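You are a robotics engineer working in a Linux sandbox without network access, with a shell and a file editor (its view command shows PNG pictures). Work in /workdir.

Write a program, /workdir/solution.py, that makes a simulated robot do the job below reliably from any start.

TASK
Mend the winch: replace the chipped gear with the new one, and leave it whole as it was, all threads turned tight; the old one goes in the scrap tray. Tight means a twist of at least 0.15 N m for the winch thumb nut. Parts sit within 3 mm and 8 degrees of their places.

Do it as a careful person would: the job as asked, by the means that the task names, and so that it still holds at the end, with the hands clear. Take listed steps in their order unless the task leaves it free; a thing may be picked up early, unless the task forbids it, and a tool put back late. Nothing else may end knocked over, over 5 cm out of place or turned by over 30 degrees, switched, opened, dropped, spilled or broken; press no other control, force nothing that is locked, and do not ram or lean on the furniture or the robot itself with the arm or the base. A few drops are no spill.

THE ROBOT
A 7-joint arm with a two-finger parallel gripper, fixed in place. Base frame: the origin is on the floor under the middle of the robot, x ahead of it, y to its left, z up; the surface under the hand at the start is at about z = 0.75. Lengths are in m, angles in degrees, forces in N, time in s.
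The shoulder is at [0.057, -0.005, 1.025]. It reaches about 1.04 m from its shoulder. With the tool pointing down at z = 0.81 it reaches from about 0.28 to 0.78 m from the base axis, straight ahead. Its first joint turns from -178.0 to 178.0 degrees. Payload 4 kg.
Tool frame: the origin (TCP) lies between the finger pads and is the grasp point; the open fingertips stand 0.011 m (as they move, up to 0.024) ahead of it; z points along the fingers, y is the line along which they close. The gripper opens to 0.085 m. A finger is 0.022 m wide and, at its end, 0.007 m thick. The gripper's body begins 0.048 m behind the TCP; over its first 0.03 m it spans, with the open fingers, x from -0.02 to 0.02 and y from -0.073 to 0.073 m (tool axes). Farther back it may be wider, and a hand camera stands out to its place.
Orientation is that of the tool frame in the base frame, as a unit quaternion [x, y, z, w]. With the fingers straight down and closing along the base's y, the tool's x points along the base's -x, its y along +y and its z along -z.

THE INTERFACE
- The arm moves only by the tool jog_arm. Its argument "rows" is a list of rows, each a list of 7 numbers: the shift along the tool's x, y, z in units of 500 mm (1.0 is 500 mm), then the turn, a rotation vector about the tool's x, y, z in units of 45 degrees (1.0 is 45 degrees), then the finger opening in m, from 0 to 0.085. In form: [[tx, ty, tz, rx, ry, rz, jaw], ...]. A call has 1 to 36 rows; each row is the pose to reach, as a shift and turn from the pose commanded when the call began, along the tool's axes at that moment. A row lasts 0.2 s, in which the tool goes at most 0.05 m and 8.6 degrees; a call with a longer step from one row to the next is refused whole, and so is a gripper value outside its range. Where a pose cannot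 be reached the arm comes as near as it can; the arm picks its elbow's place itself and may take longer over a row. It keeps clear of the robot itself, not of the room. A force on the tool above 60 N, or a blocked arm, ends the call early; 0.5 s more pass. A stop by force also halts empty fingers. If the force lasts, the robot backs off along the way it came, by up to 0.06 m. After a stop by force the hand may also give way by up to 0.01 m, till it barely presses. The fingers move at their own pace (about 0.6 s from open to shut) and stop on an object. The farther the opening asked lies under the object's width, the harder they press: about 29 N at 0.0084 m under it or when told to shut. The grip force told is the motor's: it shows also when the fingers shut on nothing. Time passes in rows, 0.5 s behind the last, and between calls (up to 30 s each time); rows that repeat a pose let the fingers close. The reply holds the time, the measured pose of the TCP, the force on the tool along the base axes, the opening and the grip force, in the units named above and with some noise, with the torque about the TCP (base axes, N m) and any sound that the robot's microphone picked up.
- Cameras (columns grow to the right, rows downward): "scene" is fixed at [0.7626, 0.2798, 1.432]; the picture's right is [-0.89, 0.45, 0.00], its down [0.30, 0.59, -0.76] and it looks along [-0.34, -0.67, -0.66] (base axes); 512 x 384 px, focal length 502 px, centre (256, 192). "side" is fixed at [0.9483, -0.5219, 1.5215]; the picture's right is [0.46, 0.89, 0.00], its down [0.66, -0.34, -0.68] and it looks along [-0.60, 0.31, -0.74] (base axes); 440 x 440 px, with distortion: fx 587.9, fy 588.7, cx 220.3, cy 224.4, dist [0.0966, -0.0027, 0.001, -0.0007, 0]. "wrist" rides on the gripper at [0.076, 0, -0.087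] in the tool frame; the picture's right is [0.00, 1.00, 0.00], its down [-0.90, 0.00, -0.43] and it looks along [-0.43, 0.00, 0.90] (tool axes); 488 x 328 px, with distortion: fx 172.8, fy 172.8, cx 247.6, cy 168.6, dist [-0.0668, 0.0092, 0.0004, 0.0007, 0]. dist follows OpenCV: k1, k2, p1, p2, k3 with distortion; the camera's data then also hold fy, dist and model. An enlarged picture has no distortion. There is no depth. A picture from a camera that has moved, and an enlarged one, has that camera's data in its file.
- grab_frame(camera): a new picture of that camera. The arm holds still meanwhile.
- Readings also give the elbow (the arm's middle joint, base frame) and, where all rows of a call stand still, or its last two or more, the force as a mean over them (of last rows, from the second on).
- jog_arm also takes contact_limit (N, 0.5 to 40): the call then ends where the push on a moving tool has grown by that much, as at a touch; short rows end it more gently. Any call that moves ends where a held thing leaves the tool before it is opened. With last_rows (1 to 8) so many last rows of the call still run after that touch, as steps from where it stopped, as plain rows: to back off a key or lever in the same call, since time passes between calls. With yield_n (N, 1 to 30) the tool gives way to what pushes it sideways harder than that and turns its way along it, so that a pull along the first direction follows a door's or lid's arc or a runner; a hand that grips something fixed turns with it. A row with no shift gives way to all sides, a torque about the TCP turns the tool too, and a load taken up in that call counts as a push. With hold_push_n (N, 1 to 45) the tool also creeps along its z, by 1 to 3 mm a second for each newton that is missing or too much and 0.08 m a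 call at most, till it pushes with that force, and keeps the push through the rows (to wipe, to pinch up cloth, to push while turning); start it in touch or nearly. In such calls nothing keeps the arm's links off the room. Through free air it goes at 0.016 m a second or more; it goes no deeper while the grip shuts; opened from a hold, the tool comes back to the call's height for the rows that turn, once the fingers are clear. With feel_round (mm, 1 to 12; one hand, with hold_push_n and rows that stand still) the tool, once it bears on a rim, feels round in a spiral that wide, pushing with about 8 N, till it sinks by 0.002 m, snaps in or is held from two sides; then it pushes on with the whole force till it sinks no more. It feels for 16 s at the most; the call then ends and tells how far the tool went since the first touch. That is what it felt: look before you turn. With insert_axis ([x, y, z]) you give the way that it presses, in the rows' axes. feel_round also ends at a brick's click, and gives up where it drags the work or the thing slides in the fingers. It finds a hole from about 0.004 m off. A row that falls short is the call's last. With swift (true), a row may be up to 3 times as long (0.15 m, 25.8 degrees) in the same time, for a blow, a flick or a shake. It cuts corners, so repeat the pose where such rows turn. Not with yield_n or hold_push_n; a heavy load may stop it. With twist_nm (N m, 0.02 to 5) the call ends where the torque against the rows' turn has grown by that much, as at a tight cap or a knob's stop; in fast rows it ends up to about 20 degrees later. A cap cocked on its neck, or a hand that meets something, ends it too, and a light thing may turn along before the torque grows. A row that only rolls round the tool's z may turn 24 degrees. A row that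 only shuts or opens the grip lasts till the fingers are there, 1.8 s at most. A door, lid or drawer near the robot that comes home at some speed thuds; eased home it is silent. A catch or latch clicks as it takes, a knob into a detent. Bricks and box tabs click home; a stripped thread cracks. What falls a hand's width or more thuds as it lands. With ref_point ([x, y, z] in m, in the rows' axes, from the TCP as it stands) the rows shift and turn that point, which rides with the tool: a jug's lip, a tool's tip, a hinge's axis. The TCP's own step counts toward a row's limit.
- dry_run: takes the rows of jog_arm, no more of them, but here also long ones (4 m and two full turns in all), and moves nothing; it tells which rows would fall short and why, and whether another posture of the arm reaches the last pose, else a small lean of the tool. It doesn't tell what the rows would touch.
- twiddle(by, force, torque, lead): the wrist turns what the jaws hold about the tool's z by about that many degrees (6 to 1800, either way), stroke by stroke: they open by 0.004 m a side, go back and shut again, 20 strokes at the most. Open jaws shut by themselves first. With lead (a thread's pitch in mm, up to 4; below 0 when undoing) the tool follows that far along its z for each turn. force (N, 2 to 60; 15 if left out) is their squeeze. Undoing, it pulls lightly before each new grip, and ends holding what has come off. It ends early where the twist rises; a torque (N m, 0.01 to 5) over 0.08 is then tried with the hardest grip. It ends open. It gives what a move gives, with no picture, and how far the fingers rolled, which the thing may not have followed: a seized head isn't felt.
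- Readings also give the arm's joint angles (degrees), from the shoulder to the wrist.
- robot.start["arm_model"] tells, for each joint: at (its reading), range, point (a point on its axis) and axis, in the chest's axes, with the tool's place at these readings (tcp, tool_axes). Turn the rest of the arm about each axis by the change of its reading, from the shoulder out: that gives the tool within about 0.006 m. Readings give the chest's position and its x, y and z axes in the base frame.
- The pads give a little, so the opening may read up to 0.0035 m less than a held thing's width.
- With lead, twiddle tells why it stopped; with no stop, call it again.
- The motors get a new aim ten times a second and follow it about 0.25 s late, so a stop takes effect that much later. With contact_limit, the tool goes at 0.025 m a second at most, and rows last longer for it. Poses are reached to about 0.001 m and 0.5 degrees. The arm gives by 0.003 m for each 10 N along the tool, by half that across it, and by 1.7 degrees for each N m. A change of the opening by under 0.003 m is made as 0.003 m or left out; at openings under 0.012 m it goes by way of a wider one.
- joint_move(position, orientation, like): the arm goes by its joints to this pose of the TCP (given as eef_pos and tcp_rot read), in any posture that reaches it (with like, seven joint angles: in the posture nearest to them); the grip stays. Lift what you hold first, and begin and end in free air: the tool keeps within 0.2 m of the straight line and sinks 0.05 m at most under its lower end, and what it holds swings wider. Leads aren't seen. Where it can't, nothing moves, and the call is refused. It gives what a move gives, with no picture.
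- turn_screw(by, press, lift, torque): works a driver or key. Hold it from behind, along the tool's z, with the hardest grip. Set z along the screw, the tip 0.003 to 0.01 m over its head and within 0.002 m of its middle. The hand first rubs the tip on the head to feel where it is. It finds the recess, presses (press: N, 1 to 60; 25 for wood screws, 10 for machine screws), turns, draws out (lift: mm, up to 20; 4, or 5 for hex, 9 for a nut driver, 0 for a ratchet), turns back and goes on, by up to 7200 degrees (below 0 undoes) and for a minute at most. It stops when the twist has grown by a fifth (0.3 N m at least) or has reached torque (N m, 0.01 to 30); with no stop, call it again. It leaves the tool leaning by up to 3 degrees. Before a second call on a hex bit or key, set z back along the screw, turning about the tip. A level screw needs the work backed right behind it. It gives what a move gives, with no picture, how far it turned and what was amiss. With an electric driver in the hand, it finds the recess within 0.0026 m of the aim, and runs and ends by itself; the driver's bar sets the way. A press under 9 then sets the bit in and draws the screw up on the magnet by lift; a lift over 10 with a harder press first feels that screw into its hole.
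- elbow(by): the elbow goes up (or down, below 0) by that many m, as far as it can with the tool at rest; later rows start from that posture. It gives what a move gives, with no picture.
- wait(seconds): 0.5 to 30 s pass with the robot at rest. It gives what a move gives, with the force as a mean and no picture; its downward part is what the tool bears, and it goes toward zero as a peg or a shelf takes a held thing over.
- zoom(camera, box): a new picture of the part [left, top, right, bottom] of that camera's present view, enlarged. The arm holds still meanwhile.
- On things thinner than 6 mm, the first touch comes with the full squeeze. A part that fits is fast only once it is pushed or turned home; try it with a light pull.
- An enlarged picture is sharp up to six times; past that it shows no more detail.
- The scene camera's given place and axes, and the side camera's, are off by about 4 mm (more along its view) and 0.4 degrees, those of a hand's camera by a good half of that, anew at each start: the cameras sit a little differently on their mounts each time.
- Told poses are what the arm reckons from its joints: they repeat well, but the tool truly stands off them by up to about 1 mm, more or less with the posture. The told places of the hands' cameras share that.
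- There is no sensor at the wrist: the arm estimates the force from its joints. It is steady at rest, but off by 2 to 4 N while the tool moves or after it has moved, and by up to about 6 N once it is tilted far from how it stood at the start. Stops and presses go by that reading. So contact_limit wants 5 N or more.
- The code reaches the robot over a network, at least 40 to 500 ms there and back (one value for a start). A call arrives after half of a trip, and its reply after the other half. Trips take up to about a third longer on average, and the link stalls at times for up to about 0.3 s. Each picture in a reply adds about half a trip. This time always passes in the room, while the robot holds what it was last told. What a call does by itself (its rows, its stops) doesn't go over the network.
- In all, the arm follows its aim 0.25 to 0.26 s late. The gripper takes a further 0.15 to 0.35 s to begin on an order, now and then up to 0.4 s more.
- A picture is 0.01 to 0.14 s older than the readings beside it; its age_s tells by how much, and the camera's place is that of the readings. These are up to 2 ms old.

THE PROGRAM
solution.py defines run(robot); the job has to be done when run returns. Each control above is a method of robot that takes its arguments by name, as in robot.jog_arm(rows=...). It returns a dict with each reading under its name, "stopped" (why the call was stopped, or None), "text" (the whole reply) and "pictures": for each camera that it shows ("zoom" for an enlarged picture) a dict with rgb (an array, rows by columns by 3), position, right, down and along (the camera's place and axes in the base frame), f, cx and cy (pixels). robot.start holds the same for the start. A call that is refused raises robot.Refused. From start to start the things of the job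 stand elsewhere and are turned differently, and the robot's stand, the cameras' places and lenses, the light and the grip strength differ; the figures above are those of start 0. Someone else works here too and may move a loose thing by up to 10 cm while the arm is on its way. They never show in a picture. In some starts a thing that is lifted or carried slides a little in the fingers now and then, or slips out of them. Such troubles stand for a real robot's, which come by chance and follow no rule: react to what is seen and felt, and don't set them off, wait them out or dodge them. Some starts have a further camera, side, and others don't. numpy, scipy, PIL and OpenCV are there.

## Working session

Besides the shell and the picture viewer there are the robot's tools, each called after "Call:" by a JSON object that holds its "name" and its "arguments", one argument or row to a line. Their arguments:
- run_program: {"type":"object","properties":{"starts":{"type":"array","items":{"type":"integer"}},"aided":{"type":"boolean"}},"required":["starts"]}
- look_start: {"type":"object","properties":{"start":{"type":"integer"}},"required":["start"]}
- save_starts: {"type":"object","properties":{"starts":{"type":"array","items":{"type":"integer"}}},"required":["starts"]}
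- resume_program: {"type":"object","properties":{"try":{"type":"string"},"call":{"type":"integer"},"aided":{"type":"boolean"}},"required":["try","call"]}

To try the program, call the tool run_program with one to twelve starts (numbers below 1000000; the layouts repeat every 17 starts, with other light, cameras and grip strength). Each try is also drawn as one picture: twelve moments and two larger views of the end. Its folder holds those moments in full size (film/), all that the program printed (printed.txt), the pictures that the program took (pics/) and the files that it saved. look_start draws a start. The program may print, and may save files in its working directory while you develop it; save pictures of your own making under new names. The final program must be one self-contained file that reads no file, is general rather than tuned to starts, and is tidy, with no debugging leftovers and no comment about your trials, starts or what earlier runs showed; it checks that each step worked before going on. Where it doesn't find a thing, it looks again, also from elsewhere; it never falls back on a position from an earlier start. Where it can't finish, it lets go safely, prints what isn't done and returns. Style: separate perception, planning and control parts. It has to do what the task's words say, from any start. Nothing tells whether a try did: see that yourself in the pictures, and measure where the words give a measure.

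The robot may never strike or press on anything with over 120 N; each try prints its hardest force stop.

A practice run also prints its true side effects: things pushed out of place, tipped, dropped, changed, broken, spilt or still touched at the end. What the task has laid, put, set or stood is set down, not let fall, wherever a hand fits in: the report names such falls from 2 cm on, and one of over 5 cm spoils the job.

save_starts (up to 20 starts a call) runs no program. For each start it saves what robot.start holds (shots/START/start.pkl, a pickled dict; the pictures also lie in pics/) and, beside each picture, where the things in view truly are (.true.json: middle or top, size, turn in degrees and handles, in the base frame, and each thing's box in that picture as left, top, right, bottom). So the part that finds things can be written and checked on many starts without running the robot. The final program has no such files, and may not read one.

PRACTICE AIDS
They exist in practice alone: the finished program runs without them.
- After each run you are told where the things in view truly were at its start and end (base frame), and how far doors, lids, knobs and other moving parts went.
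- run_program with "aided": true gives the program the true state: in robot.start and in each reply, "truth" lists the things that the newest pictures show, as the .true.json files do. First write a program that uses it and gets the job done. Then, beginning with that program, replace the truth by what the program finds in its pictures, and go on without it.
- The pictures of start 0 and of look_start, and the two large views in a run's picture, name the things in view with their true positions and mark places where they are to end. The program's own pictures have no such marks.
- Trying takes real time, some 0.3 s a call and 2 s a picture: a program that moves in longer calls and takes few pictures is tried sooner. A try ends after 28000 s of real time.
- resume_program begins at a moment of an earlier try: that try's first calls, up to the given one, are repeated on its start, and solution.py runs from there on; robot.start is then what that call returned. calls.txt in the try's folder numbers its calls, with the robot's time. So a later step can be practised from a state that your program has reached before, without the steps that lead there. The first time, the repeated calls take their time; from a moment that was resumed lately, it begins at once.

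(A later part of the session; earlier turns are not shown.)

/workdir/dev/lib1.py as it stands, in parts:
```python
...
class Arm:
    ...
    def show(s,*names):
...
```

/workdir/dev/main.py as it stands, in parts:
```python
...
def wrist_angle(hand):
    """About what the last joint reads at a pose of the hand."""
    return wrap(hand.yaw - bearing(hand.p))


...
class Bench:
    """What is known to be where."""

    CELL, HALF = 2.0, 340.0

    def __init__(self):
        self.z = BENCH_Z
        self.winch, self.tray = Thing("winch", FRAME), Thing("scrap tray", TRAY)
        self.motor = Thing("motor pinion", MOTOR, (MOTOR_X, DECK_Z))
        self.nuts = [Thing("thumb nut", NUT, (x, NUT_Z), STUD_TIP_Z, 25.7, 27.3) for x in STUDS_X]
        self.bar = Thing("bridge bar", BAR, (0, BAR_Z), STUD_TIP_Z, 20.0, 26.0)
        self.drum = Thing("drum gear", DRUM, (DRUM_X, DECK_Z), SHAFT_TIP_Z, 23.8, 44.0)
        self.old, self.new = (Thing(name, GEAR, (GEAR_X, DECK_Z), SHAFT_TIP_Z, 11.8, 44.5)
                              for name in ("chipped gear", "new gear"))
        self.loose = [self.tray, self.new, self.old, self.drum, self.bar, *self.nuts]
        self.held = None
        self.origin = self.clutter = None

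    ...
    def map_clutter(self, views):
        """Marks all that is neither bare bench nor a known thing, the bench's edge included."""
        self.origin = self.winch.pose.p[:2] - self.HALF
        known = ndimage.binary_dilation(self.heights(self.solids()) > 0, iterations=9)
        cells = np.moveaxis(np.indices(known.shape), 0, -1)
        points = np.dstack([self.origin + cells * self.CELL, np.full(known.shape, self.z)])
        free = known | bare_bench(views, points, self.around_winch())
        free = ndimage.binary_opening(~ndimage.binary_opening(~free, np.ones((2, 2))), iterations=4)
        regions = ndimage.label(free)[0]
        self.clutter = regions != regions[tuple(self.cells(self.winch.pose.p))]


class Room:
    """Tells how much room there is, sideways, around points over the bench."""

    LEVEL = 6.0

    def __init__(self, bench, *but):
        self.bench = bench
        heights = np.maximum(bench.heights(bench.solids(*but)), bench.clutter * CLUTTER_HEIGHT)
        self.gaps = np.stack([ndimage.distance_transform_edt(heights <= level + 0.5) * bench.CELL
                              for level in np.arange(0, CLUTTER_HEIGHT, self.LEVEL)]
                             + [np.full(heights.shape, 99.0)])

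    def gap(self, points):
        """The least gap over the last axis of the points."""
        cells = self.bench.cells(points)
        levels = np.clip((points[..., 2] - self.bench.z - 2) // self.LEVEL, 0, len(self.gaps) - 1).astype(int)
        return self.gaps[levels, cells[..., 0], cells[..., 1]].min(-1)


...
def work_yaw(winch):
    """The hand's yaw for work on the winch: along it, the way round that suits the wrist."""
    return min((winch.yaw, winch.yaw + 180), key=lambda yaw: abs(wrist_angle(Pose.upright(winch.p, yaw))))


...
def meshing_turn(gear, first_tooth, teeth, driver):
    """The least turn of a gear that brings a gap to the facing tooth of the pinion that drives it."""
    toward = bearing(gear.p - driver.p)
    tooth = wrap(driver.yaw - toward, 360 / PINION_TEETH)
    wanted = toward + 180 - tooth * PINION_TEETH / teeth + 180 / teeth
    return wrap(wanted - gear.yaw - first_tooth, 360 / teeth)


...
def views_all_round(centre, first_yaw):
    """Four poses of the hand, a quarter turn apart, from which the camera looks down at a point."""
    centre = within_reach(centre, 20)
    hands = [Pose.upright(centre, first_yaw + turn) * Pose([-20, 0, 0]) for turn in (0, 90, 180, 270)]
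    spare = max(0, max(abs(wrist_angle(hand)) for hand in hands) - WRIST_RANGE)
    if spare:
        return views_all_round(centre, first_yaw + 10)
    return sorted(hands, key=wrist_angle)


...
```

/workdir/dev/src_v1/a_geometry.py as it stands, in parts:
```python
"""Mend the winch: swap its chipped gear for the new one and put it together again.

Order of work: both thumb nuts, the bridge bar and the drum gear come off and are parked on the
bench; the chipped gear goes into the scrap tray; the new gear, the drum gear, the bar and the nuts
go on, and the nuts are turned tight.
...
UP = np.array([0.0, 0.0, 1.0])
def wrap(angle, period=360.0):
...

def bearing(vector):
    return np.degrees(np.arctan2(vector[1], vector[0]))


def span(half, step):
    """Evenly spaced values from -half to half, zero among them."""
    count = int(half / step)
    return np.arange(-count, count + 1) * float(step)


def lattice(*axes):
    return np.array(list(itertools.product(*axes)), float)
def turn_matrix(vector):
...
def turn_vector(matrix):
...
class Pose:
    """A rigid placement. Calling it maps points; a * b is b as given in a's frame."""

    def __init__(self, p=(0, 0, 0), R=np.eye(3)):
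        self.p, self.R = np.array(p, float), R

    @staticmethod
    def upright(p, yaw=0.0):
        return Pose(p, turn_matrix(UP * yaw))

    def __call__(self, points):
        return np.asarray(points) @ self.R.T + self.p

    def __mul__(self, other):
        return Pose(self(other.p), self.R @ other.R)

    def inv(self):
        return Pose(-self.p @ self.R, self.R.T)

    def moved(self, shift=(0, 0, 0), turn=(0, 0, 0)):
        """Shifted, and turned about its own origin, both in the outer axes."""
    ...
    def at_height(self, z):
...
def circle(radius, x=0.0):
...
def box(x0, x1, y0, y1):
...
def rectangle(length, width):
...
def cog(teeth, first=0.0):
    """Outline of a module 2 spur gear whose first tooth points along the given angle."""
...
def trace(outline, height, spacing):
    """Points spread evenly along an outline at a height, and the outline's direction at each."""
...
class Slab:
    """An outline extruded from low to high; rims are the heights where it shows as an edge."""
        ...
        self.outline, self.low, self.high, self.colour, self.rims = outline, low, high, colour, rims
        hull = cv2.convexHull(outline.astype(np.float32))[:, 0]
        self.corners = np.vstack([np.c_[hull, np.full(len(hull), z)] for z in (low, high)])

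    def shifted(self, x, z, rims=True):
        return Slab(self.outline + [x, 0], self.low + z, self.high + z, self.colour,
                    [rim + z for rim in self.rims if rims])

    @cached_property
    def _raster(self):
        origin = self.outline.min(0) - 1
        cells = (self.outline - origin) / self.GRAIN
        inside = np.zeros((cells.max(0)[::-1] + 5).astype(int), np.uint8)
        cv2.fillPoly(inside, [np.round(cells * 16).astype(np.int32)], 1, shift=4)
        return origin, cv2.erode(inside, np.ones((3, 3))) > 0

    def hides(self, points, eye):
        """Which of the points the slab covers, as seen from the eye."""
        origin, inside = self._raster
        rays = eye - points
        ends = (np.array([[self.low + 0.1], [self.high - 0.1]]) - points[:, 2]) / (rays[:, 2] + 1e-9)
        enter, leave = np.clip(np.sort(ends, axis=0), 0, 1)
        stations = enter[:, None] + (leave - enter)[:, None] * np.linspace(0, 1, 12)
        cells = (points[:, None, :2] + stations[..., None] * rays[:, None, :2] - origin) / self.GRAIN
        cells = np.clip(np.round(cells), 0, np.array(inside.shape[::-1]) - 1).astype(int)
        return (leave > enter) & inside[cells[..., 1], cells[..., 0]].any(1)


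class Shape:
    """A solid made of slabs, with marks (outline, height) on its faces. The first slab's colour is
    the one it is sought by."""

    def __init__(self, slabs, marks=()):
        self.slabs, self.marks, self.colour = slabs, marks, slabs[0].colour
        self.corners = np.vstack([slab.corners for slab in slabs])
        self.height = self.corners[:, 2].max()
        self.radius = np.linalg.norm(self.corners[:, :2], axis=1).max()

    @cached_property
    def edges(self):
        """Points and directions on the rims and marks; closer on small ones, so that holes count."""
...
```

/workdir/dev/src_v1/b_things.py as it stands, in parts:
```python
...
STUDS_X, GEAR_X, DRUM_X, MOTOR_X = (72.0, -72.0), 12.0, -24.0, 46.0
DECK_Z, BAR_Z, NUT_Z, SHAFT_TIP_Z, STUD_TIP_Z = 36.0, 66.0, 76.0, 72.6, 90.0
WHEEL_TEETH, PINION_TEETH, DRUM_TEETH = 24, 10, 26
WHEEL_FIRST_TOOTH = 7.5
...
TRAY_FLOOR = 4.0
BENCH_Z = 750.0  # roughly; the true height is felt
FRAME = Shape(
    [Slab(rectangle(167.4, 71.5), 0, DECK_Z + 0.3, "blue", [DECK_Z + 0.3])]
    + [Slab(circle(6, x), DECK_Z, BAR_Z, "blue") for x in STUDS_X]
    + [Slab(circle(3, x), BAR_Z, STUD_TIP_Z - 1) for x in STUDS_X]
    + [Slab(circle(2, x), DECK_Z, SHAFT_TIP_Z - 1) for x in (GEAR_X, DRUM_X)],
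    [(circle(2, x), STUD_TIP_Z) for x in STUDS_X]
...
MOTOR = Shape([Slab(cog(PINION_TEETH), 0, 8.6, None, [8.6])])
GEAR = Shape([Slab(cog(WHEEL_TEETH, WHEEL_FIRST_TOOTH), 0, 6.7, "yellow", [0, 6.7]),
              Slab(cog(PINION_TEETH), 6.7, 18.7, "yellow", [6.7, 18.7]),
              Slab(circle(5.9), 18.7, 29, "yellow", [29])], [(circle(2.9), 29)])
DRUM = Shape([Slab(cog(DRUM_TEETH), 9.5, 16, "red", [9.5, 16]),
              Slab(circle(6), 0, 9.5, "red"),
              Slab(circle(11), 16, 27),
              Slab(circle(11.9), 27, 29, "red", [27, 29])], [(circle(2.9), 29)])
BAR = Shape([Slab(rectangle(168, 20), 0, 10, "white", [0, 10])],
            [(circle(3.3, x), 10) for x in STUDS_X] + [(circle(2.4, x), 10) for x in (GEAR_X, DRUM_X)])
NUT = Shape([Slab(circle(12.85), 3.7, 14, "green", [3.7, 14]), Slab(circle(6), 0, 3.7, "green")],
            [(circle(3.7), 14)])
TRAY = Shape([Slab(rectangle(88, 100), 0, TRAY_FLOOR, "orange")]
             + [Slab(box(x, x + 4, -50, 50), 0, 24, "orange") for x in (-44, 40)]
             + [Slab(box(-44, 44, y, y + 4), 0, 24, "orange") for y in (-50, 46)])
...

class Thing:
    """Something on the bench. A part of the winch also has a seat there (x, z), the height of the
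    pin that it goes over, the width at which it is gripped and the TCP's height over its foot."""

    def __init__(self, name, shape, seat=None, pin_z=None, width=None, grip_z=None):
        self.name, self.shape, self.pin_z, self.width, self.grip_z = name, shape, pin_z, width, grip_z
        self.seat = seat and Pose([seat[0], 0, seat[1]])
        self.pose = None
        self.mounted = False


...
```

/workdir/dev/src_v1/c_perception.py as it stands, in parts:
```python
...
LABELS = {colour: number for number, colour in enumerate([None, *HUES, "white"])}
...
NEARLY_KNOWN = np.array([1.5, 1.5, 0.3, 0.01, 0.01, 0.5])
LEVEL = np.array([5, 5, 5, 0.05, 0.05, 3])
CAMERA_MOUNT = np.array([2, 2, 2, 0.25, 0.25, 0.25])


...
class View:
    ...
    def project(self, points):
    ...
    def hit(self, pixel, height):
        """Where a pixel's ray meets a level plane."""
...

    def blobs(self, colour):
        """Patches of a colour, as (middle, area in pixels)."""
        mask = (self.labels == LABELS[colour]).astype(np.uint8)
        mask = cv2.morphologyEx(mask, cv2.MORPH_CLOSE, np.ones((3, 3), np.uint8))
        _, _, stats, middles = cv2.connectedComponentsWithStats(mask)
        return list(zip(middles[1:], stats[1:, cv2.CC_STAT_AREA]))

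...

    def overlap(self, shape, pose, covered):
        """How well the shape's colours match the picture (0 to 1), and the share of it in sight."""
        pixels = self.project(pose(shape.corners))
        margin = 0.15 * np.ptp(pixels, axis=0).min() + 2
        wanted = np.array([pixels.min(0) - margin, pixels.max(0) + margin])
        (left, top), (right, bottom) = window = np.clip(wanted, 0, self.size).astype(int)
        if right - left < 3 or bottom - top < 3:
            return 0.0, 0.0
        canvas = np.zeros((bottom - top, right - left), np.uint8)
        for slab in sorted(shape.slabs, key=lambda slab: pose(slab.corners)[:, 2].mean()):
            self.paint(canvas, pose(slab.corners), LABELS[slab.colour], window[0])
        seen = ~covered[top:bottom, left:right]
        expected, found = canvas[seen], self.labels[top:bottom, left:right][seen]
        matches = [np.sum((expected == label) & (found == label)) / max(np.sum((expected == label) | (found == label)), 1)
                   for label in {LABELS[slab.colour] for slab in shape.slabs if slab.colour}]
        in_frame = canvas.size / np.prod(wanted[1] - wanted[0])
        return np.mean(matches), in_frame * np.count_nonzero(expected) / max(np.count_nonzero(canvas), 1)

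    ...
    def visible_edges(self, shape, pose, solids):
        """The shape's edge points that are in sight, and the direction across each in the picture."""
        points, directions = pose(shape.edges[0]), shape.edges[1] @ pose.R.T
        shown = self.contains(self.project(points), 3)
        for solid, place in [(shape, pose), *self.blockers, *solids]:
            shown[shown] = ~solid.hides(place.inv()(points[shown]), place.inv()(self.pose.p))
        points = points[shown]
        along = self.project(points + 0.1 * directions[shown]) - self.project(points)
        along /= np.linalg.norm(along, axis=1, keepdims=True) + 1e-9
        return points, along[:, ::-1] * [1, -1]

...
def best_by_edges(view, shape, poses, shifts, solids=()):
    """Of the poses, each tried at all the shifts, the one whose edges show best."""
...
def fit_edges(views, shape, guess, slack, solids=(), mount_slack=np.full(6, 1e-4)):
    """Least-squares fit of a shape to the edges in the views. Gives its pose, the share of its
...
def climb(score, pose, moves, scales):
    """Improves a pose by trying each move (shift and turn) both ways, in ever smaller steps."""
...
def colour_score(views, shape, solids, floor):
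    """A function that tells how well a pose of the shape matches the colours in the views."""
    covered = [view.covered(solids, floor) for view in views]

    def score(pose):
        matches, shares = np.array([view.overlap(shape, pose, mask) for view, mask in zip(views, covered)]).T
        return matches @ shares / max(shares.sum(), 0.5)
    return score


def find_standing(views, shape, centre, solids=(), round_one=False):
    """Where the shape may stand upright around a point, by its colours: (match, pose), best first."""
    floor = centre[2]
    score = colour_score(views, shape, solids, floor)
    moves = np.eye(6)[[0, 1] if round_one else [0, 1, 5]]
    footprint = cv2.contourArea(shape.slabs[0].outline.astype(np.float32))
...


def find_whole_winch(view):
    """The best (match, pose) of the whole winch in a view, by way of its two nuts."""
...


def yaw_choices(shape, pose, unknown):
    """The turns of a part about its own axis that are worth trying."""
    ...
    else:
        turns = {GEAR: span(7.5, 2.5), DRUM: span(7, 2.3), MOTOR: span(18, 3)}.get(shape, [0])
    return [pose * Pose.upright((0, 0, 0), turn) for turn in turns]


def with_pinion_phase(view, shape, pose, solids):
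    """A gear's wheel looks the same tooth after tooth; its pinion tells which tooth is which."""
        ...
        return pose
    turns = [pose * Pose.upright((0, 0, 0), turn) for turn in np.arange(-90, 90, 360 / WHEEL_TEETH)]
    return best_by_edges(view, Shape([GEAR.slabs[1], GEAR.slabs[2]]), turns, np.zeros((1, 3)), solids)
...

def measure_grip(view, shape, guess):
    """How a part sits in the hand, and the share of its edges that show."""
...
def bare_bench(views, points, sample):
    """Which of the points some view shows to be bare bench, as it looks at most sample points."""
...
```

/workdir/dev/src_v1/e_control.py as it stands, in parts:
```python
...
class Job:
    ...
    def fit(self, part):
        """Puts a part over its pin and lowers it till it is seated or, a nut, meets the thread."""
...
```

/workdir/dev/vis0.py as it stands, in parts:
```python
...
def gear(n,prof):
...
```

```bash
cd /workdir/dev/src && python3 - <<'E'
import re
def sub(path, old, new, count=1):
    s=open(path).read(); assert s.count(old)>=1,(path,old); open(path,'w').write(s.replace(old,new,count))
g='a_geometry.py'
sub(g,'''def bearing(vector):
    return np.degrees(np.arctan2(vector[1], vector[0]))
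''','''def bearing(vector):
    return np.degrees(np.arctan2(vector[1], vector[0]))


def unit(vectors):
    return vectors / (np.linalg.norm(vectors, axis=-1, keepdims=True) + 1e-9)


def level_distance(one, other):
    return np.linalg.norm(one[..., :2] - other[..., :2], axis=-1)
''')
sub(g,'''    def __call__(self, points):
        return np.asarray''','''    @staticmethod
    def turned(x=0.0, y=0.0, z=0.0):
        return Pose(R=turn_matrix([x, y, z]))

    def __call__(self, points):
        return np.asarray''')
sub(g,'''    """A solid made of slabs, with marks (outline, height) on its faces. The first slab's colour is
    the one it is sought by."""''','''    """A solid made of slabs, with marks (outline, height) on its faces. The first slab is the main
    one: the solid is sought by its colour and its middle."""''')
sub(g,'''        self.radius = np.linalg.norm(self.corners[:, :2], axis=1).max()
''','''        self.radius = np.linalg.norm(self.corners[:, :2], axis=1).max()
        self.middle = UP * (slabs[0].low + slabs[0].high) / 2
        self.footprint = cv2.contourArea(slabs[0].outline.astype(np.float32))
''')
sub(g,'''    @cached_property
    def skin(self):
        return np.vstack([trace(slab.outline, z, 5.0)[0]
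                          for slab in self.slabs for z in (slab.low, slab.high)])
''','''    @cached_property
    def skin(self):
        """Points spread over the sides and the undersides."""
        rings = []
        for slab in self.slabs:
            hull = slab.corners[:len(slab.corners) // 2, :2].astype(float)
            spacing = np.sqrt(cv2.arcLength(hull.astype(np.float32), True)) / 2
            rings += [trace(hull, z, spacing)[0]
                      for z in np.linspace(slab.low, slab.high, 2 + int((slab.high - slab.low) / 25))]
            rings.append(trace((hull + 2 * hull.mean(0)) / 3, slab.low, spacing)[0])
        return np.vstack(rings)
''')
t='b_things.py'
s=open(t).read()
a=s.index('GEAR = Shape('); b=s.index('TRAY = Shape(')
s=s[:a]+'''GEAR = Shape([Slab(cog(WHEEL_TEETH, WHEEL_FIRST_TOOTH), 0, 6.7, "yellow", [0, 6.7]),
              Slab(cog(PINION_TEETH), 6.7, 18.7, "yellow", [6.7, 18.7]),
              Slab(circle(5.9), 18.7, 29, "yellow", [29])], [(circle(2.9), z) for z in (0, 29)])
DRUM = Shape([Slab(cog(DRUM_TEETH), 9.5, 16, "red", [9.5, 16]),
              Slab(circle(6), 0, 9.5, "red", [0]),
              Slab(circle(11), 16, 27),
              Slab(circle(11.9), 27, 29, "red", [27, 29])], [(circle(2.9), z) for z in (0, 29)])
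BAR = Shape([Slab(rectangle(168, 20), 0, 10, "white", [0, 10])],
            [(circle(3.3 if x in STUDS_X else 2.4, x), z) for x in (*STUDS_X, GEAR_X, DRUM_X) for z in (0, 10)])
NUT = Shape([Slab(circle(12.85), 3.7, 14, "green", [3.7, 14]), Slab(circle(6), 0, 3.7, "green", [0])],
            [(circle(3.7), z) for z in (0, 14)])
'''+s[b:]
a=s.index('class Thing:')
s=s[:a]+'''class Hold:
    """A way to grip a part: across a width, on a face that reaches from low to high over its foot.
    The fingertips stay above floor. An edgewise hold closes along the part's axis."""

    def __init__(self, width, low, high, floor=-np.inf, edgewise=False):
        self.width, self.middle, self.floor, self.edgewise = width, UP * (low + high) / 2, floor, edgewise
        self.half = (high - low) / 2


class Thing:
    """Something on the bench. A part of the winch also has a seat there (x, z), the height of the
    pin that it goes over, and holds. It is fitted by the first, the fingertips at a height over its
    foot. While a thing is lost, its pose is the last that was known."""

    def __init__(self, name, shape, seat=None, pin_z=None, holds=(), tips_z=None):
        self.name, self.shape, self.pin_z, self.holds = name, shape, pin_z, holds
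        self.seat = seat and Pose([seat[0], 0, seat[1]])
        self.grip_z = holds and tips_z + fingertip_depth(holds[0].width)
        self.pose, self.lost, self.mounted = None, True, False
        self.missed = []  # poses of the hand from which it could not be taken


NUT_HOLDS = [Hold(25.7, 3.7, 14)]
BAR_HOLDS = [Hold(20, 0, 10), Hold(10, 0, 10, edgewise=True)]
DRUM_HOLDS = [Hold(23.8, 22, 29, floor=17), Hold(55.2, 9.5, 16)]
GEAR_HOLDS = [Hold(11.8, 18.7, 29, floor=19.5), Hold(51.2, 0, 6.7)]

PAD_HALF_WIDTH = 11.0
JAW_CLEARANCE = 14.0


def fingertip_depth(opening):
    """How far the fingertips stand out beyond the TCP."""
    return float(np.interp(opening, [13, 26, 45, 65, 85], [24.3, 23.8, 21.9, 17.8, 11.0]))


@lru_cache(maxsize=None)
def hand_shape(opening):
    tip, inner = -fingertip_depth(opening), opening / 2
    links = [(11.5, inner + 8, tip, tip + 20), (13, inner + 16, tip + 20, tip + 38),
             (16, inner + 28, tip + 38, 32), (20, min(inner + 42, 73), 32, 48)]
    fingers = [Slab(box(-half, half, side * inner, side * outer), low, high)
               for half, outer, low, high in links for side in (-1, 1)]
    return Shape(fingers + [Slab(box(-12, 12, -70, 70), 48, 58), Slab(box(-20, 20, -70, 70), 58, 78),
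                            Slab(circle(42), 78, 160), Slab(box(-60, -35, -18, 18), 82, 125)])


@lru_cache(maxsize=None)
def hand_skin(width):
    """Points on the hand, with its camera and the forearm, as it closes on a width."""
    rest = Shape([Slab(box(62, 100, -15, 15), 79, 120), Slab(circle(46), 170, 270)])
    shut = hand_shape(round(width)).slabs[:2]
    return np.vstack([hand_shape(round(width + JAW_CLEARANCE)).skin, rest.skin, *(slab.corners for slab in shut)])
'''
open(t,'w').write(s)

c='c_perception.py'
sub(c,'''LEVEL = np.array([5, 5, 5, 0.05, 0.05, 3])
''','''LEVEL = np.array([5, 5, 5, 0.05, 0.05, 3])
ANY_WAY = np.array([3, 3, 3, 5, 5, 5])
''')
s=open(c).read()
a=s.index('    def blobs(self, colour):'); b=s.index('    def overlap(')
s=s[:a]+'''    def painted(self, corner_sets):
        """The pixels within the outline of any of the sets of points."""
        canvas = np.zeros(self.size[::-1], np.uint8)
        for corners in corner_sets:
            if corners[:, 2].min() < self.pose.p[2] - 15:
                self.paint(canvas, corners, 1)
        return canvas > 0

    def paint(self, canvas, corners, value, origin=0):
        hull = cv2.convexHull(np.clip(self.project(corners) - origin, -9e3, 9e3).astype(np.float32))
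        cv2.fillConvexPoly(canvas, np.round(hull * 16).astype(np.int32), value, shift=4)

    def unexplained(self, colour, solids):
        """The pixels of a colour that none of the solids accounts for."""
        known = self.painted(pose(slab.corners * [1.08, 1.08, 1]) for shape, pose in [*self.blockers, *solids]
                             for slab in shape.slabs if slab.colour == colour)
        return (self.labels == LABELS[colour]) & ~ndimage.binary_dilation(known, iterations=2)

    def blobs(self, colour, solids=(), join=3):
        """Patches of a colour, as (middle, area in pixels)."""
        mask = cv2.morphologyEx(self.unexplained(colour, solids).astype(np.uint8), cv2.MORPH_CLOSE,
                                np.ones((join, join), np.uint8))
        _, _, stats, middles = cv2.connectedComponentsWithStats(mask)
        return list(zip(middles[1:], stats[1:, cv2.CC_STAT_AREA]))

    def covered(self, solids, floor):
        """The pixels in which the hand or the solids may cover what lies at a height."""
        slabs = (pose(slab.corners) for shape, pose in [*self.blockers, *solids] for slab in shape.slabs)
        return self.painted(corners for corners in slabs if corners[:, 2].max() > floor + 5)

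'''+s[b:]
s=s.replace('''        for slab in sorted(shape.slabs, key=lambda slab: pose(slab.corners)[:, 2].mean()):
            self.paint(canvas, pose(slab.corners), LABELS[slab.colour], window[0])
''','''        upward = 1 if pose.inv()(self.pose.p)[2] > shape.middle[2] else -1
        for slab in sorted(shape.slabs, key=lambda slab: upward * (slab.low + slab.high)):
            self.paint(canvas, pose(slab.corners), LABELS[slab.colour], window[0])
''')
s=s.replace('''        along = self.project(points + 0.1 * directions[shown]) - self.project(points)
        along /= np.linalg.norm(along, axis=1, keepdims=True) + 1e-9
''','''        along = unit(self.project(points + 0.1 * directions[shown]) - self.project(points))
''')
s=s.replace('''    covered = [view.covered(solids, floor) for view in views]
''','''    covered = [view.covered(solids, floor) & ~view.unexplained(shape.colour, solids) for view in views]
''')
a=s.index('def find_standing('); b=s.index('def find_whole_winch(')
s=s[:a]+'''def sightings(views, shape, floor, solids):
    """Places where the views show a patch that suits the shape, as (place, how many views do)."""
    groups = []
    for view in views:
        for middle, area in view.blobs(shape.colour, solids):
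            place = view.hit(middle, floor + 12)
            if 0.1 < area / view.scale(place) ** 2 / shape.footprint < 4:
                near = [group for group in groups if level_distance(np.mean(group, axis=0), place) < 30]
                if near:
                    near[0].append(place)
                else:
                    groups.append([place])
    return [(np.mean(group, axis=0), min(len(group), len(views))) for group in groups]


def find_tray(views, places, floor, solids):
    """The best (match, pose) of the scrap tray at any of the places."""
    score = colour_score(views, TRAY, solids, floor)
    guesses = [max((Pose.upright(place, yaw).at_height(floor) for yaw in range(0, 180, 10)), key=score)
               for place in places]
    return max((climb(score, guess, np.eye(6)[[0, 1, 5]], (8, 4, 2, 1)) for guess in guesses if score(guess) > 0.12),
               key=lambda item: item[0], default=(0.0, None))


'''+s[b:]
s=s.replace('''    return [pose * Pose.upright((0, 0, 0), turn) for turn in turns]''','''    return [pose * Pose.turned(z=turn) for turn in turns]''')
s=s.replace('''turns = [pose * Pose.upright((0, 0, 0), turn) for turn in np.arange''','''turns = [pose * Pose.turned(z=turn) for turn in np.arange''')
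a=s.index('def measure_grip(')
s=s[:a]+'''def patch_middle(views, shape, near, solids):
    """The middle in space of the largest patch of the shape's colour around a point."""
    normal, pull = 0.002 * np.eye(3), 0.002 * near
    for view in views:
        scale, aim = view.scale(near), view.project(near)
        blobs = [(area / (1 + (np.linalg.norm(middle - aim) / scale / 40) ** 2), middle)
                 for middle, area in view.blobs(shape.colour, solids, int(6 * scale) | 1)
                 if area / scale ** 2 > 0.08 * shape.footprint]
        if blobs:
            ray = unit(view.ray(max(blobs, key=lambda blob: blob[0])[1]))
            across = np.eye(3) - np.outer(ray, ray)
            normal, pull = normal + across, pull + across @ view.pose.p
    return np.linalg.solve(normal, pull)


def attitudes(shape):
    """Turns that cover the ways in which a part may lie, but for lying the other way up."""
    if shape is BAR:
        return [Pose.turned(z=yaw) * Pose.turned(y=slope) * Pose.turned(x=roll)
                for yaw, slope, roll in lattice(range(0, 180, 10), span(45, 15), (0, 45, 90, 135))]
    return [Pose.turned(z=yaw) * Pose.turned(y=tilt) for tilt in range(0, 91, 18)
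            for yaw in np.linspace(0, 360, 1 + int(20 * np.sin(np.radians(tilt))), endpoint=False)]


def find_lying(views, shape, near, solids, bench_z):
    """A part near a point, however it lies: its pose, how well its colours match and the share of
    its edges that show."""
    middle, to_foot = patch_middle(views, shape, near, solids), Pose(-shape.middle)
    middle[2] = np.clip(middle[2], bench_z + 3, bench_z + 100)
    colours = colour_score(views, shape, solids, middle[2])

    def score(centred):
        pose = centred * to_foot
        return colours(pose) - 0.03 * max(bench_z - 1 - pose(shape.corners)[:, 2].min(), 0)

    def refined(centred, scales):
        levers = [8, shape.radius, shape.radius] if shape is BAR else [shape.radius] * 2
        turns = [np.r_[0, 0, 0, np.degrees(axis / lever)] for axis, lever in zip(centred.R.T, levers)]
        return climb(score, centred, [*np.eye(6)[:3], *turns], scales)

    guesses = sorted((Pose(middle, turn.R) for turn in attitudes(shape)), key=lambda pose: -colours(pose * to_foot))
    over = Pose.turned(z=180) if shape is BAR else Pose.turned(x=180)
    found = [refined(guess * side, (4, 2))
             for guess in guesses[:3] for side in ([Pose()] if shape is BAR else [Pose(), over])]
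    best = max(found, key=lambda item: item[0])[1]
    fits = []
    for centred in (best, best * over):
        pose = refined(centred, (2, 1, 0.5))[1] * to_foot
        pose = best_by_edges(views[0], shape, yaw_choices(shape, pose, False), np.zeros((1, 3)), solids)
        pose = with_pinion_phase(views[0], shape, fit_edges(views, shape, pose, ANY_WAY, solids)[0], solids)
        pose, share, _ = fit_edges(views, shape, pose, ANY_WAY, solids)
        fits.append((pose, score(pose * to_foot.inv()), share))
    pose, match, share = max(fits, key=lambda fit: fit[1] + fit[2])
    if shape is BAR and pose.tilt > 90:
        pose = pose * to_foot.inv() * Pose.turned(x=180) * to_foot
    return pose, match, share


'''+s[a:]
open(c,'w').write(s)
E
cat > d_planning.py <<'E'

# ======================================================================================= planning

FREE_HEIGHT = 116.0  # the empty hand travels this far over the bench
CARRY_HEIGHT = 36.0  # a part is carried low, but over anything loose that may have been moved
CLUTTER_HEIGHT = 110.0  # taken for everything on the bench that is not known
SHOULDER = np.array([57.0, -3.0, 1025.0])
UPPER_ARM, FOREARM, HAND_LENGTH = 421.0, 314.0, 310.0
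REACH = (280.0, 722.0)  # from the shoulder to the wrist
WRIST_RANGE = 150.0
LEANS = lattice(span(36, 18), np.arange(-60, 43, 6))  # about the hand's x and y, as the bench allows


def wrist_angle(hand):
    """About what the last joint reads at a pose of the hand."""
    return wrap(hand.yaw - bearing(hand.p))


def reachable(points, hand):
    """At which of the points the arm can hold the TCP, with the hand turned as it is."""
    wrists = points + HAND_LENGTH * hand.R[:, 2] - SHOULDER
    distances = np.linalg.norm(wrists, axis=-1)
    droop = np.arccos(np.clip((distances ** 2 + FOREARM ** 2 - UPPER_ARM ** 2) / (2 * distances * FOREARM), -1, 1))
    slope = np.arcsin(wrists[..., 2] / distances) - droop
    outward = unit(wrists * [1, 1, 0]) @ hand.R[:, 2]
    bend = np.degrees(np.arccos(-np.cos(slope) * outward - np.sin(slope) * hand.R[2, 2]))
    bent_down = np.cos(slope) * hand.R[2, 2] - np.sin(slope) * outward > 0.25
    return ((REACH[0] < distances) & (distances < REACH[1]) & (bend < 112) & bent_down
            & (np.abs(wrap(hand.yaw - bearing(points.T))) <= WRIST_RANGE - 0.6 * hand.tilt))


def within_reach(point, spare=0.0):
    """The nearest point at the same height that the upright hand can get to."""
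    offset = point + UP * HAND_LENGTH - SHOULDER
    distance = np.linalg.norm(offset[:2])
    wanted = np.clip(distance, REACH[0] + spare, np.sqrt(REACH[1] ** 2 - offset[2] ** 2) - spare)
    return point + offset * [1, 1, 0] * (wanted / distance - 1)


def route(start, target, step, wrist=None):
    """Poses on the way to a target, near enough for one to be taken in each row. The hand turns the
    way round that keeps the wrist within its range."""
    shift, lean = target.p - start.p, target.lean - start.lean
    turn = (wrap(bearing(target.p) - bearing(start.p)) + wrist_angle(target)
            - (wrist_angle(start) if wrist is None else wrist))
    count = int(max(np.linalg.norm(shift) / step, (abs(turn) + np.linalg.norm(lean)) / 7.5)) + 1
    return [Pose.upright(start.p + share * shift, start.yaw + share * turn) * Pose.turned(*(start.lean + share * lean))
            for share in np.arange(1, count + 1) / count]


class Bench:
    """What is known to be where."""

    CELL, HALF = 2.0, 360.0

    def __init__(self):
        self.z = BENCH_Z
        self.winch, self.tray = Thing("winch", FRAME), Thing("scrap tray", TRAY)
        self.motor = Thing("motor pinion", MOTOR, (MOTOR_X, DECK_Z))
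        self.nuts = [Thing(f"{which} thumb nut", NUT, (x, NUT_Z), STUD_TIP_Z, NUT_HOLDS, 3.0)
                     for which, x in zip(("first", "second"), STUDS_X)]
        self.bar = Thing("bridge bar", BAR, (0, BAR_Z), STUD_TIP_Z, BAR_HOLDS, 1.7)
        self.drum = Thing("drum gear", DRUM, (DRUM_X, DECK_Z), SHAFT_TIP_Z, DRUM_HOLDS, 18.0)
        self.old, self.new = (Thing(name, GEAR, (GEAR_X, DECK_Z), SHAFT_TIP_Z, GEAR_HOLDS, 20.0)
                              for name in ("chipped gear", "new gear"))
        self.loose = [self.tray, self.new, self.old, self.drum, self.bar, *self.nuts]
        self.held = None
        self.origin, self.clutter = None, np.zeros((int(2 * self.HALF / self.CELL),) * 2, bool)

    def seat(self, part):
        return self.winch.pose * part.seat

    def set_whole_winch(self, pose):
        self.winch.pose, self.winch.lost, self.z, self.origin = pose, False, pose.p[2], pose.p[:2] - self.HALF
        for part in (self.motor, self.old, self.drum, self.bar, *self.nuts):
            part.pose, part.lost, part.mounted = self.seat(part), False, True

    def place(self, part, pose):
        """Notes where a part was found: on its pin, upright on the bench, or some other way."""
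        on_winch = self.seat(part).inv() * pose
        part.mounted = bool(np.linalg.norm(on_winch.p[:2]) < 2.5 and on_winch.tilt < 5
                            and -3 < on_winch.p[2] < part.pin_z - part.seat.p[2]
                            and (part.shape is not BAR or abs(on_winch.yaw) < 2))
        if part.mounted:
            pose = Pose.upright(pose.p, pose.yaw)
        elif pose.tilt < 8 and abs(pose.p[2] - self.z) < 2.5:
            pose = Pose.upright(pose.p, pose.yaw).at_height(self.z)
        part.pose, part.lost = pose, False

    def stands_on_bench(self, part):
        return part.pose.tilt < 0.1 and abs(part.pose.p[2] - self.z) < 1

    def in_tray(self, part):
        corners = (self.tray.pose.inv() * part.pose)(part.shape.corners)
        return (np.abs(corners[:, :2]) < TRAY.corners[:, :2].max(0)).all() and corners[:, 2].min() < TRAY_FLOOR + 3

    def solids(self, *but):
        return [(thing.shape, thing.pose) for thing in (self.winch, self.motor, *self.loose)
                if not thing.lost and thing is not self.held and thing not in but]

    def cells(self, points):
        """The map's cell under each point, as an index."""
        cells = np.clip(np.round((points[..., :2] - self.origin) / self.CELL), 0, len(self.clutter) - 1).astype(int)
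        return cells[..., 0], cells[..., 1]

    def heights(self, *but):
        """How high the known things stand over each cell of the map."""
        heights = np.zeros(self.clutter.shape, np.float32)
        slabs = [pose(slab.corners) for shape, pose in self.solids(*but) for slab in shape.slabs]
        for corners in sorted(slabs, key=lambda corners: corners[:, 2].max()):
            hull = cv2.convexHull(np.column_stack(self.cells(corners)[::-1]).astype(np.int32))
            cv2.fillConvexPoly(heights, hull, float(corners[:, 2].max() - self.z))
        return heights

    def relief(self, *but):
        return np.maximum(self.heights(*but), self.clutter * CLUTTER_HEIGHT)

    def map_clutter(self, views):
        """Marks all that is neither bare bench nor a known thing, the bench's edge included."""
        known = ndimage.binary_dilation(self.heights() > 0, iterations=9)
        cells = np.moveaxis(np.indices(known.shape), 0, -1)
        points = np.dstack([self.origin + cells * self.CELL, np.full(known.shape, self.z)])
        sample = np.vstack([trace(rectangle(168 + gap, 72 + gap), 0, 8)[0] for gap in (60, 110, 160)])
        free = known | bare_bench(views, points, self.winch.pose(sample))
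        free = ndimage.binary_opening(~ndimage.binary_opening(~free, np.ones((2, 2))), iterations=4)
        regions = ndimage.label(free)[0]
        self.clutter = regions != regions[self.cells(self.winch.pose.p)]

    def keep_off(self, point):
        """Marks the bench around a point as taken."""
        self.clutter[self.cells(point + lattice(span(20, 1), span(20, 1), [0]))] = True


class Room:
    """Tells how much room there is, sideways, around points over the bench."""

    LEVEL = 2.0

    def __init__(self, bench, *but):
        self.bench, relief = bench, bench.relief(*but)
        self.gaps = np.stack([self.distances(relief > level)
                              for level in np.arange(0, CLUTTER_HEIGHT + 3, self.LEVEL)])

    def distances(self, taken):
        return np.minimum(cv2.distanceTransform((~taken).astype(np.uint8), cv2.DIST_L2, 5), 99) * self.bench.CELL

    def gap(self, points):
        """The least gap over the last axis of the points."""
        levels = np.clip((points[..., 2] - self.bench.z - 1) // self.LEVEL, 0, len(self.gaps) - 1).astype(int)
        return self.gaps[(levels, *self.bench.cells(points))].min(-1)


def crossing_height(bench, start, target, points, least):
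    """The lowest height of the TCP at which points that ride with the hand pass from over one pose
    to over another, keeping at least so far above the bench."""
    ground = np.maximum(ndimage.maximum_filter(bench.relief(), 9) + 8, least)
    swept = np.vstack([pose.at_height(0)(points) for pose in (start, *route(start, target.at_height(start.p[2]), 10))])
    return bench.z + (ground[bench.cells(swept)] - swept[:, 2]).max()


def work_yaw(winch):
    """The hand's yaw for work on the winch: along it, the way round that suits the wrist."""
    return min((winch.yaw, winch.yaw + 180), key=lambda yaw: abs(wrist_angle(Pose.upright(winch.p, yaw))))


class Grasp:
    """A pose of the hand and the width on which it closes there. A part can be fitted from a
    working grasp."""

    def __init__(self, hand, width, working):
        self.hand, self.width, self.working = hand, width, working


def tried_before(part, hand):
    return sum(np.linalg.norm(hand.p - other.p) < 6 and np.linalg.norm(turn_vector(hand.R.T @ other.R)) < 25
               for other in part.missed)


def working_grasps(bench, part, room):
    """(merit, grasp) for taking a part that stands on the bench from straight above."""
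    winch, width = bench.winch.pose, part.holds[0].width
    for turn in (0, 180) if part.shape is BAR else range(0, 360, 15):
        hand = Pose.upright(part.pose(UP * part.grip_z), (part.pose.yaw if part.shape is BAR else work_yaw(winch)) + turn)
        at_seat = Pose.upright(winch.p, winch.yaw + turn if part.shape is BAR else work_yaw(winch))
        gap = room.gap(hand(hand_skin(width)))
        if gap > 3 and reachable(hand.p, hand) and abs(wrist_angle(at_seat)) < WRIST_RANGE + 15:
            turning = abs(wrist_angle(hand) - wrist_angle(at_seat))
            yield min(gap, 15) - 0.05 * turning - 8 * tried_before(part, hand), Grasp(hand, width, True)


def righting_lean(axis):
    """The lean of the hand that brings an axis in it nearest to upright, and the tilt that is left."""
    tilts = np.degrees(np.arccos(np.clip(turn_matrix(LEANS)[:, 2] @ axis, -1, 1)))
    best = np.argmin(tilts + 0.05 * np.linalg.norm(LEANS, axis=1))
    return Pose.turned(*LEANS[best]), tilts[best]


def hand_turns(part, hold):
    """The ways in which the hand may be turned for a hold, with its lean kept within bounds."""
    up = part.pose.R[2]
    spins = (0, 180) if part.shape is BAR else bearing(up) + np.arange(0, 360, 15)
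    for spin, pitch in lattice(spins, np.arange(-180, 180, 10)):
        hand = Pose(R=part.pose.R) * Pose.turned(z=spin) * Pose.turned(x=90 * hold.edgewise) * Pose.turned(y=pitch)
        if hand.tilt < 62 and hand.lean[1] < 44:
            yield hand


def any_grasps(bench, part, room):
    """(merit, grasp) for taking a part however it lies; the best can set it down nearly upright."""
    for hold in part.holds:
        skin, tip = hand_skin(hold.width), fingertip_depth(hold.width)
        on_pad = lattice(span(8, 2), [0], (2, 3.5, 5, 7, 9, 12))
        cover = np.minimum(on_pad[:, 2], PAD_HALF_WIDTH - np.abs(on_pad[:, 0]))
        along = span(30, 15) if part.shape is BAR else [0]
        for hand, x in itertools.product(hand_turns(part, hold), along):
            places = part.pose(hold.middle + [x, 0, 0]) - hand(on_pad - UP * tip)
            tips = places[:, None] + hand(skin[skin[:, 2] < 0])
            fine = ((places[:, 2] + hand(skin)[:, 2].min() > bench.z + 1.2) & reachable(places, hand)
                    & reachable(places + 30 * hand.R[:, 2] + 90 * UP, hand)
                    & (part.pose.inv()(tips)[..., 2].min(1) > hold.floor))
            if not fine.any():
                continue
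            points = places[fine, None] + hand(skin)
            gaps = np.minimum(room.gap(points), room.gap(points + 15 * hand.R[:, 2]))
            merits = 6 * np.minimum(cover[fine], 7) + 4 * np.minimum(gaps, 8) - 1000 * (gaps < 1.5)
            best = Pose(places[fine][merits.argmax()], hand.R)
            tilt = righting_lean(hand.R.T @ part.pose.R[:, 2])[1]
            yield (merits.max() - tilt - 0.15 * hand.tilt - 0.3 * abs(hand.lean[0]) - 0.2 * abs(x)
                   - 40 * tried_before(part, best)), Grasp(best, hold.width, False)


def plan_grasp(bench, part):
    """The best grasp for a part, a working one if there is any; None if the hand cannot get at it."""
    if part.mounted:
        hand = Pose.upright(part.pose(UP * part.grip_z), work_yaw(bench.winch.pose))
        return Grasp(hand, part.holds[0].width, True)
    room = Room(bench, part)
    choices = list(working_grasps(bench, part, room)) if bench.stands_on_bench(part) else []
    choices = choices or [choice for choice in any_grasps(bench, part, room) if choice[0] > -500]
    return max(choices, key=lambda choice: choice[0])[1] if choices else None


def resting(hand, shape, grip, width, floor):
    """The hand's pose at the height where it, or the part in it, just touches a floor."""
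    turned = Pose(R=hand.R)
    lowest = min((turned * grip)(shape.corners)[:, 2].min(), turned(hand_skin(width))[:, 2].min())
    return hand.at_height(floor - lowest)


def plan_parking(bench, grip, width, start):
    """The hand's pose for setting the held part down as upright as it can: a short way off, clear of
    everything, far from the bench's edge and with room to take it again. None if there is none."""
    room, shape, (lean, tilt) = Room(bench), bench.held.shape, righting_lean(grip.R[:, 2])
    spots = bench.winch.pose(lattice(span(280, 10), span(280, 10), [0]))
    spots = spots[room.gap(spots[:, None]) > 20]
    margins = room.distances(bench.clutter)[bench.cells(spots)]
    costs = 0.15 * level_distance(spots, start.p) + 0.35 * np.maximum(130 - margins, 0)
    skin, foot, choices = hand_skin(width), grip(shape.skin[::2]), []
    for turn in range(-180, 180, 30):
        hand = resting(Pose.turned(z=start.yaw + turn) * lean, shape, grip, width, 0)
        able = reachable(spots + hand.p, hand) & reachable(spots + hand.p + 90 * UP, hand)
        able = np.flatnonzero(able)[np.argsort(costs[able])[:500]]
        points = hand(skin)
        gaps = np.minimum(room.gap(spots[able, None] + hand(foot) * [1, 1, 0]), 30 if tilt < 10 else 70)
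        hand_gaps = np.minimum(room.gap(spots[able, None] + points[points[:, 2] < CLUTTER_HEIGHT]), 20)
        turning = np.abs(wrap(hand.yaw - bearing(spots[able].T)) - wrist_angle(start))
        merits = gaps + hand_gaps - costs[able] - 0.12 * turning
        choices += [(merit, hand.moved(spot)) for merit, spot, gap
                    in zip(merits, spots[able], np.minimum(gaps, hand_gaps)) if gap >= 8]
    return max(choices, key=lambda choice: choice[0])[1] if choices else None


def meshing_turn(gear, first_tooth, teeth, driver):
    """The least turn of a gear that brings a gap to the facing tooth of the pinion that drives it."""
    toward = bearing(gear.p - driver.p)
    tooth = wrap(driver.yaw - toward, 360 / PINION_TEETH)
    wanted = toward + 180 - tooth * PINION_TEETH / teeth + 180 / teeth
    return wrap(wanted - gear.yaw - first_tooth, 360 / teeth)


def plan_seating(bench, grip, start):
    """The hand's pose that puts the held part on its seat."""
    part, seat = bench.held, bench.seat(bench.held)
    if part.shape is NUT:
        wrist = np.clip(wrist_angle(start), -WRIST_RANGE, WRIST_RANGE)
        seat = Pose.upright(seat.p, bearing(seat.p) + wrist + grip.yaw)
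    elif part.shape is not BAR:
        seat = Pose.upright(seat.p, work_yaw(bench.winch.pose) + grip.yaw)
        mesh = (WHEEL_FIRST_TOOTH, WHEEL_TEETH, bench.motor.pose) if part.shape is GEAR else (0, DRUM_TEETH, bench.new.pose)
        seat = seat.moved(turn=UP * meshing_turn(seat, *mesh))
    return seat * grip.inv()


def views_all_round(centre, offset=-20.0):
    """Four poses of the hand, a quarter turn apart, from which the camera looks down at a point."""
    centre = within_reach(centre, 20)
    return [Pose.upright(centre, bearing(centre) + turn) * Pose([offset, 0, 0]) for turn in (-135, -45, 45, 135)]

E
```

```text
(no output)
```

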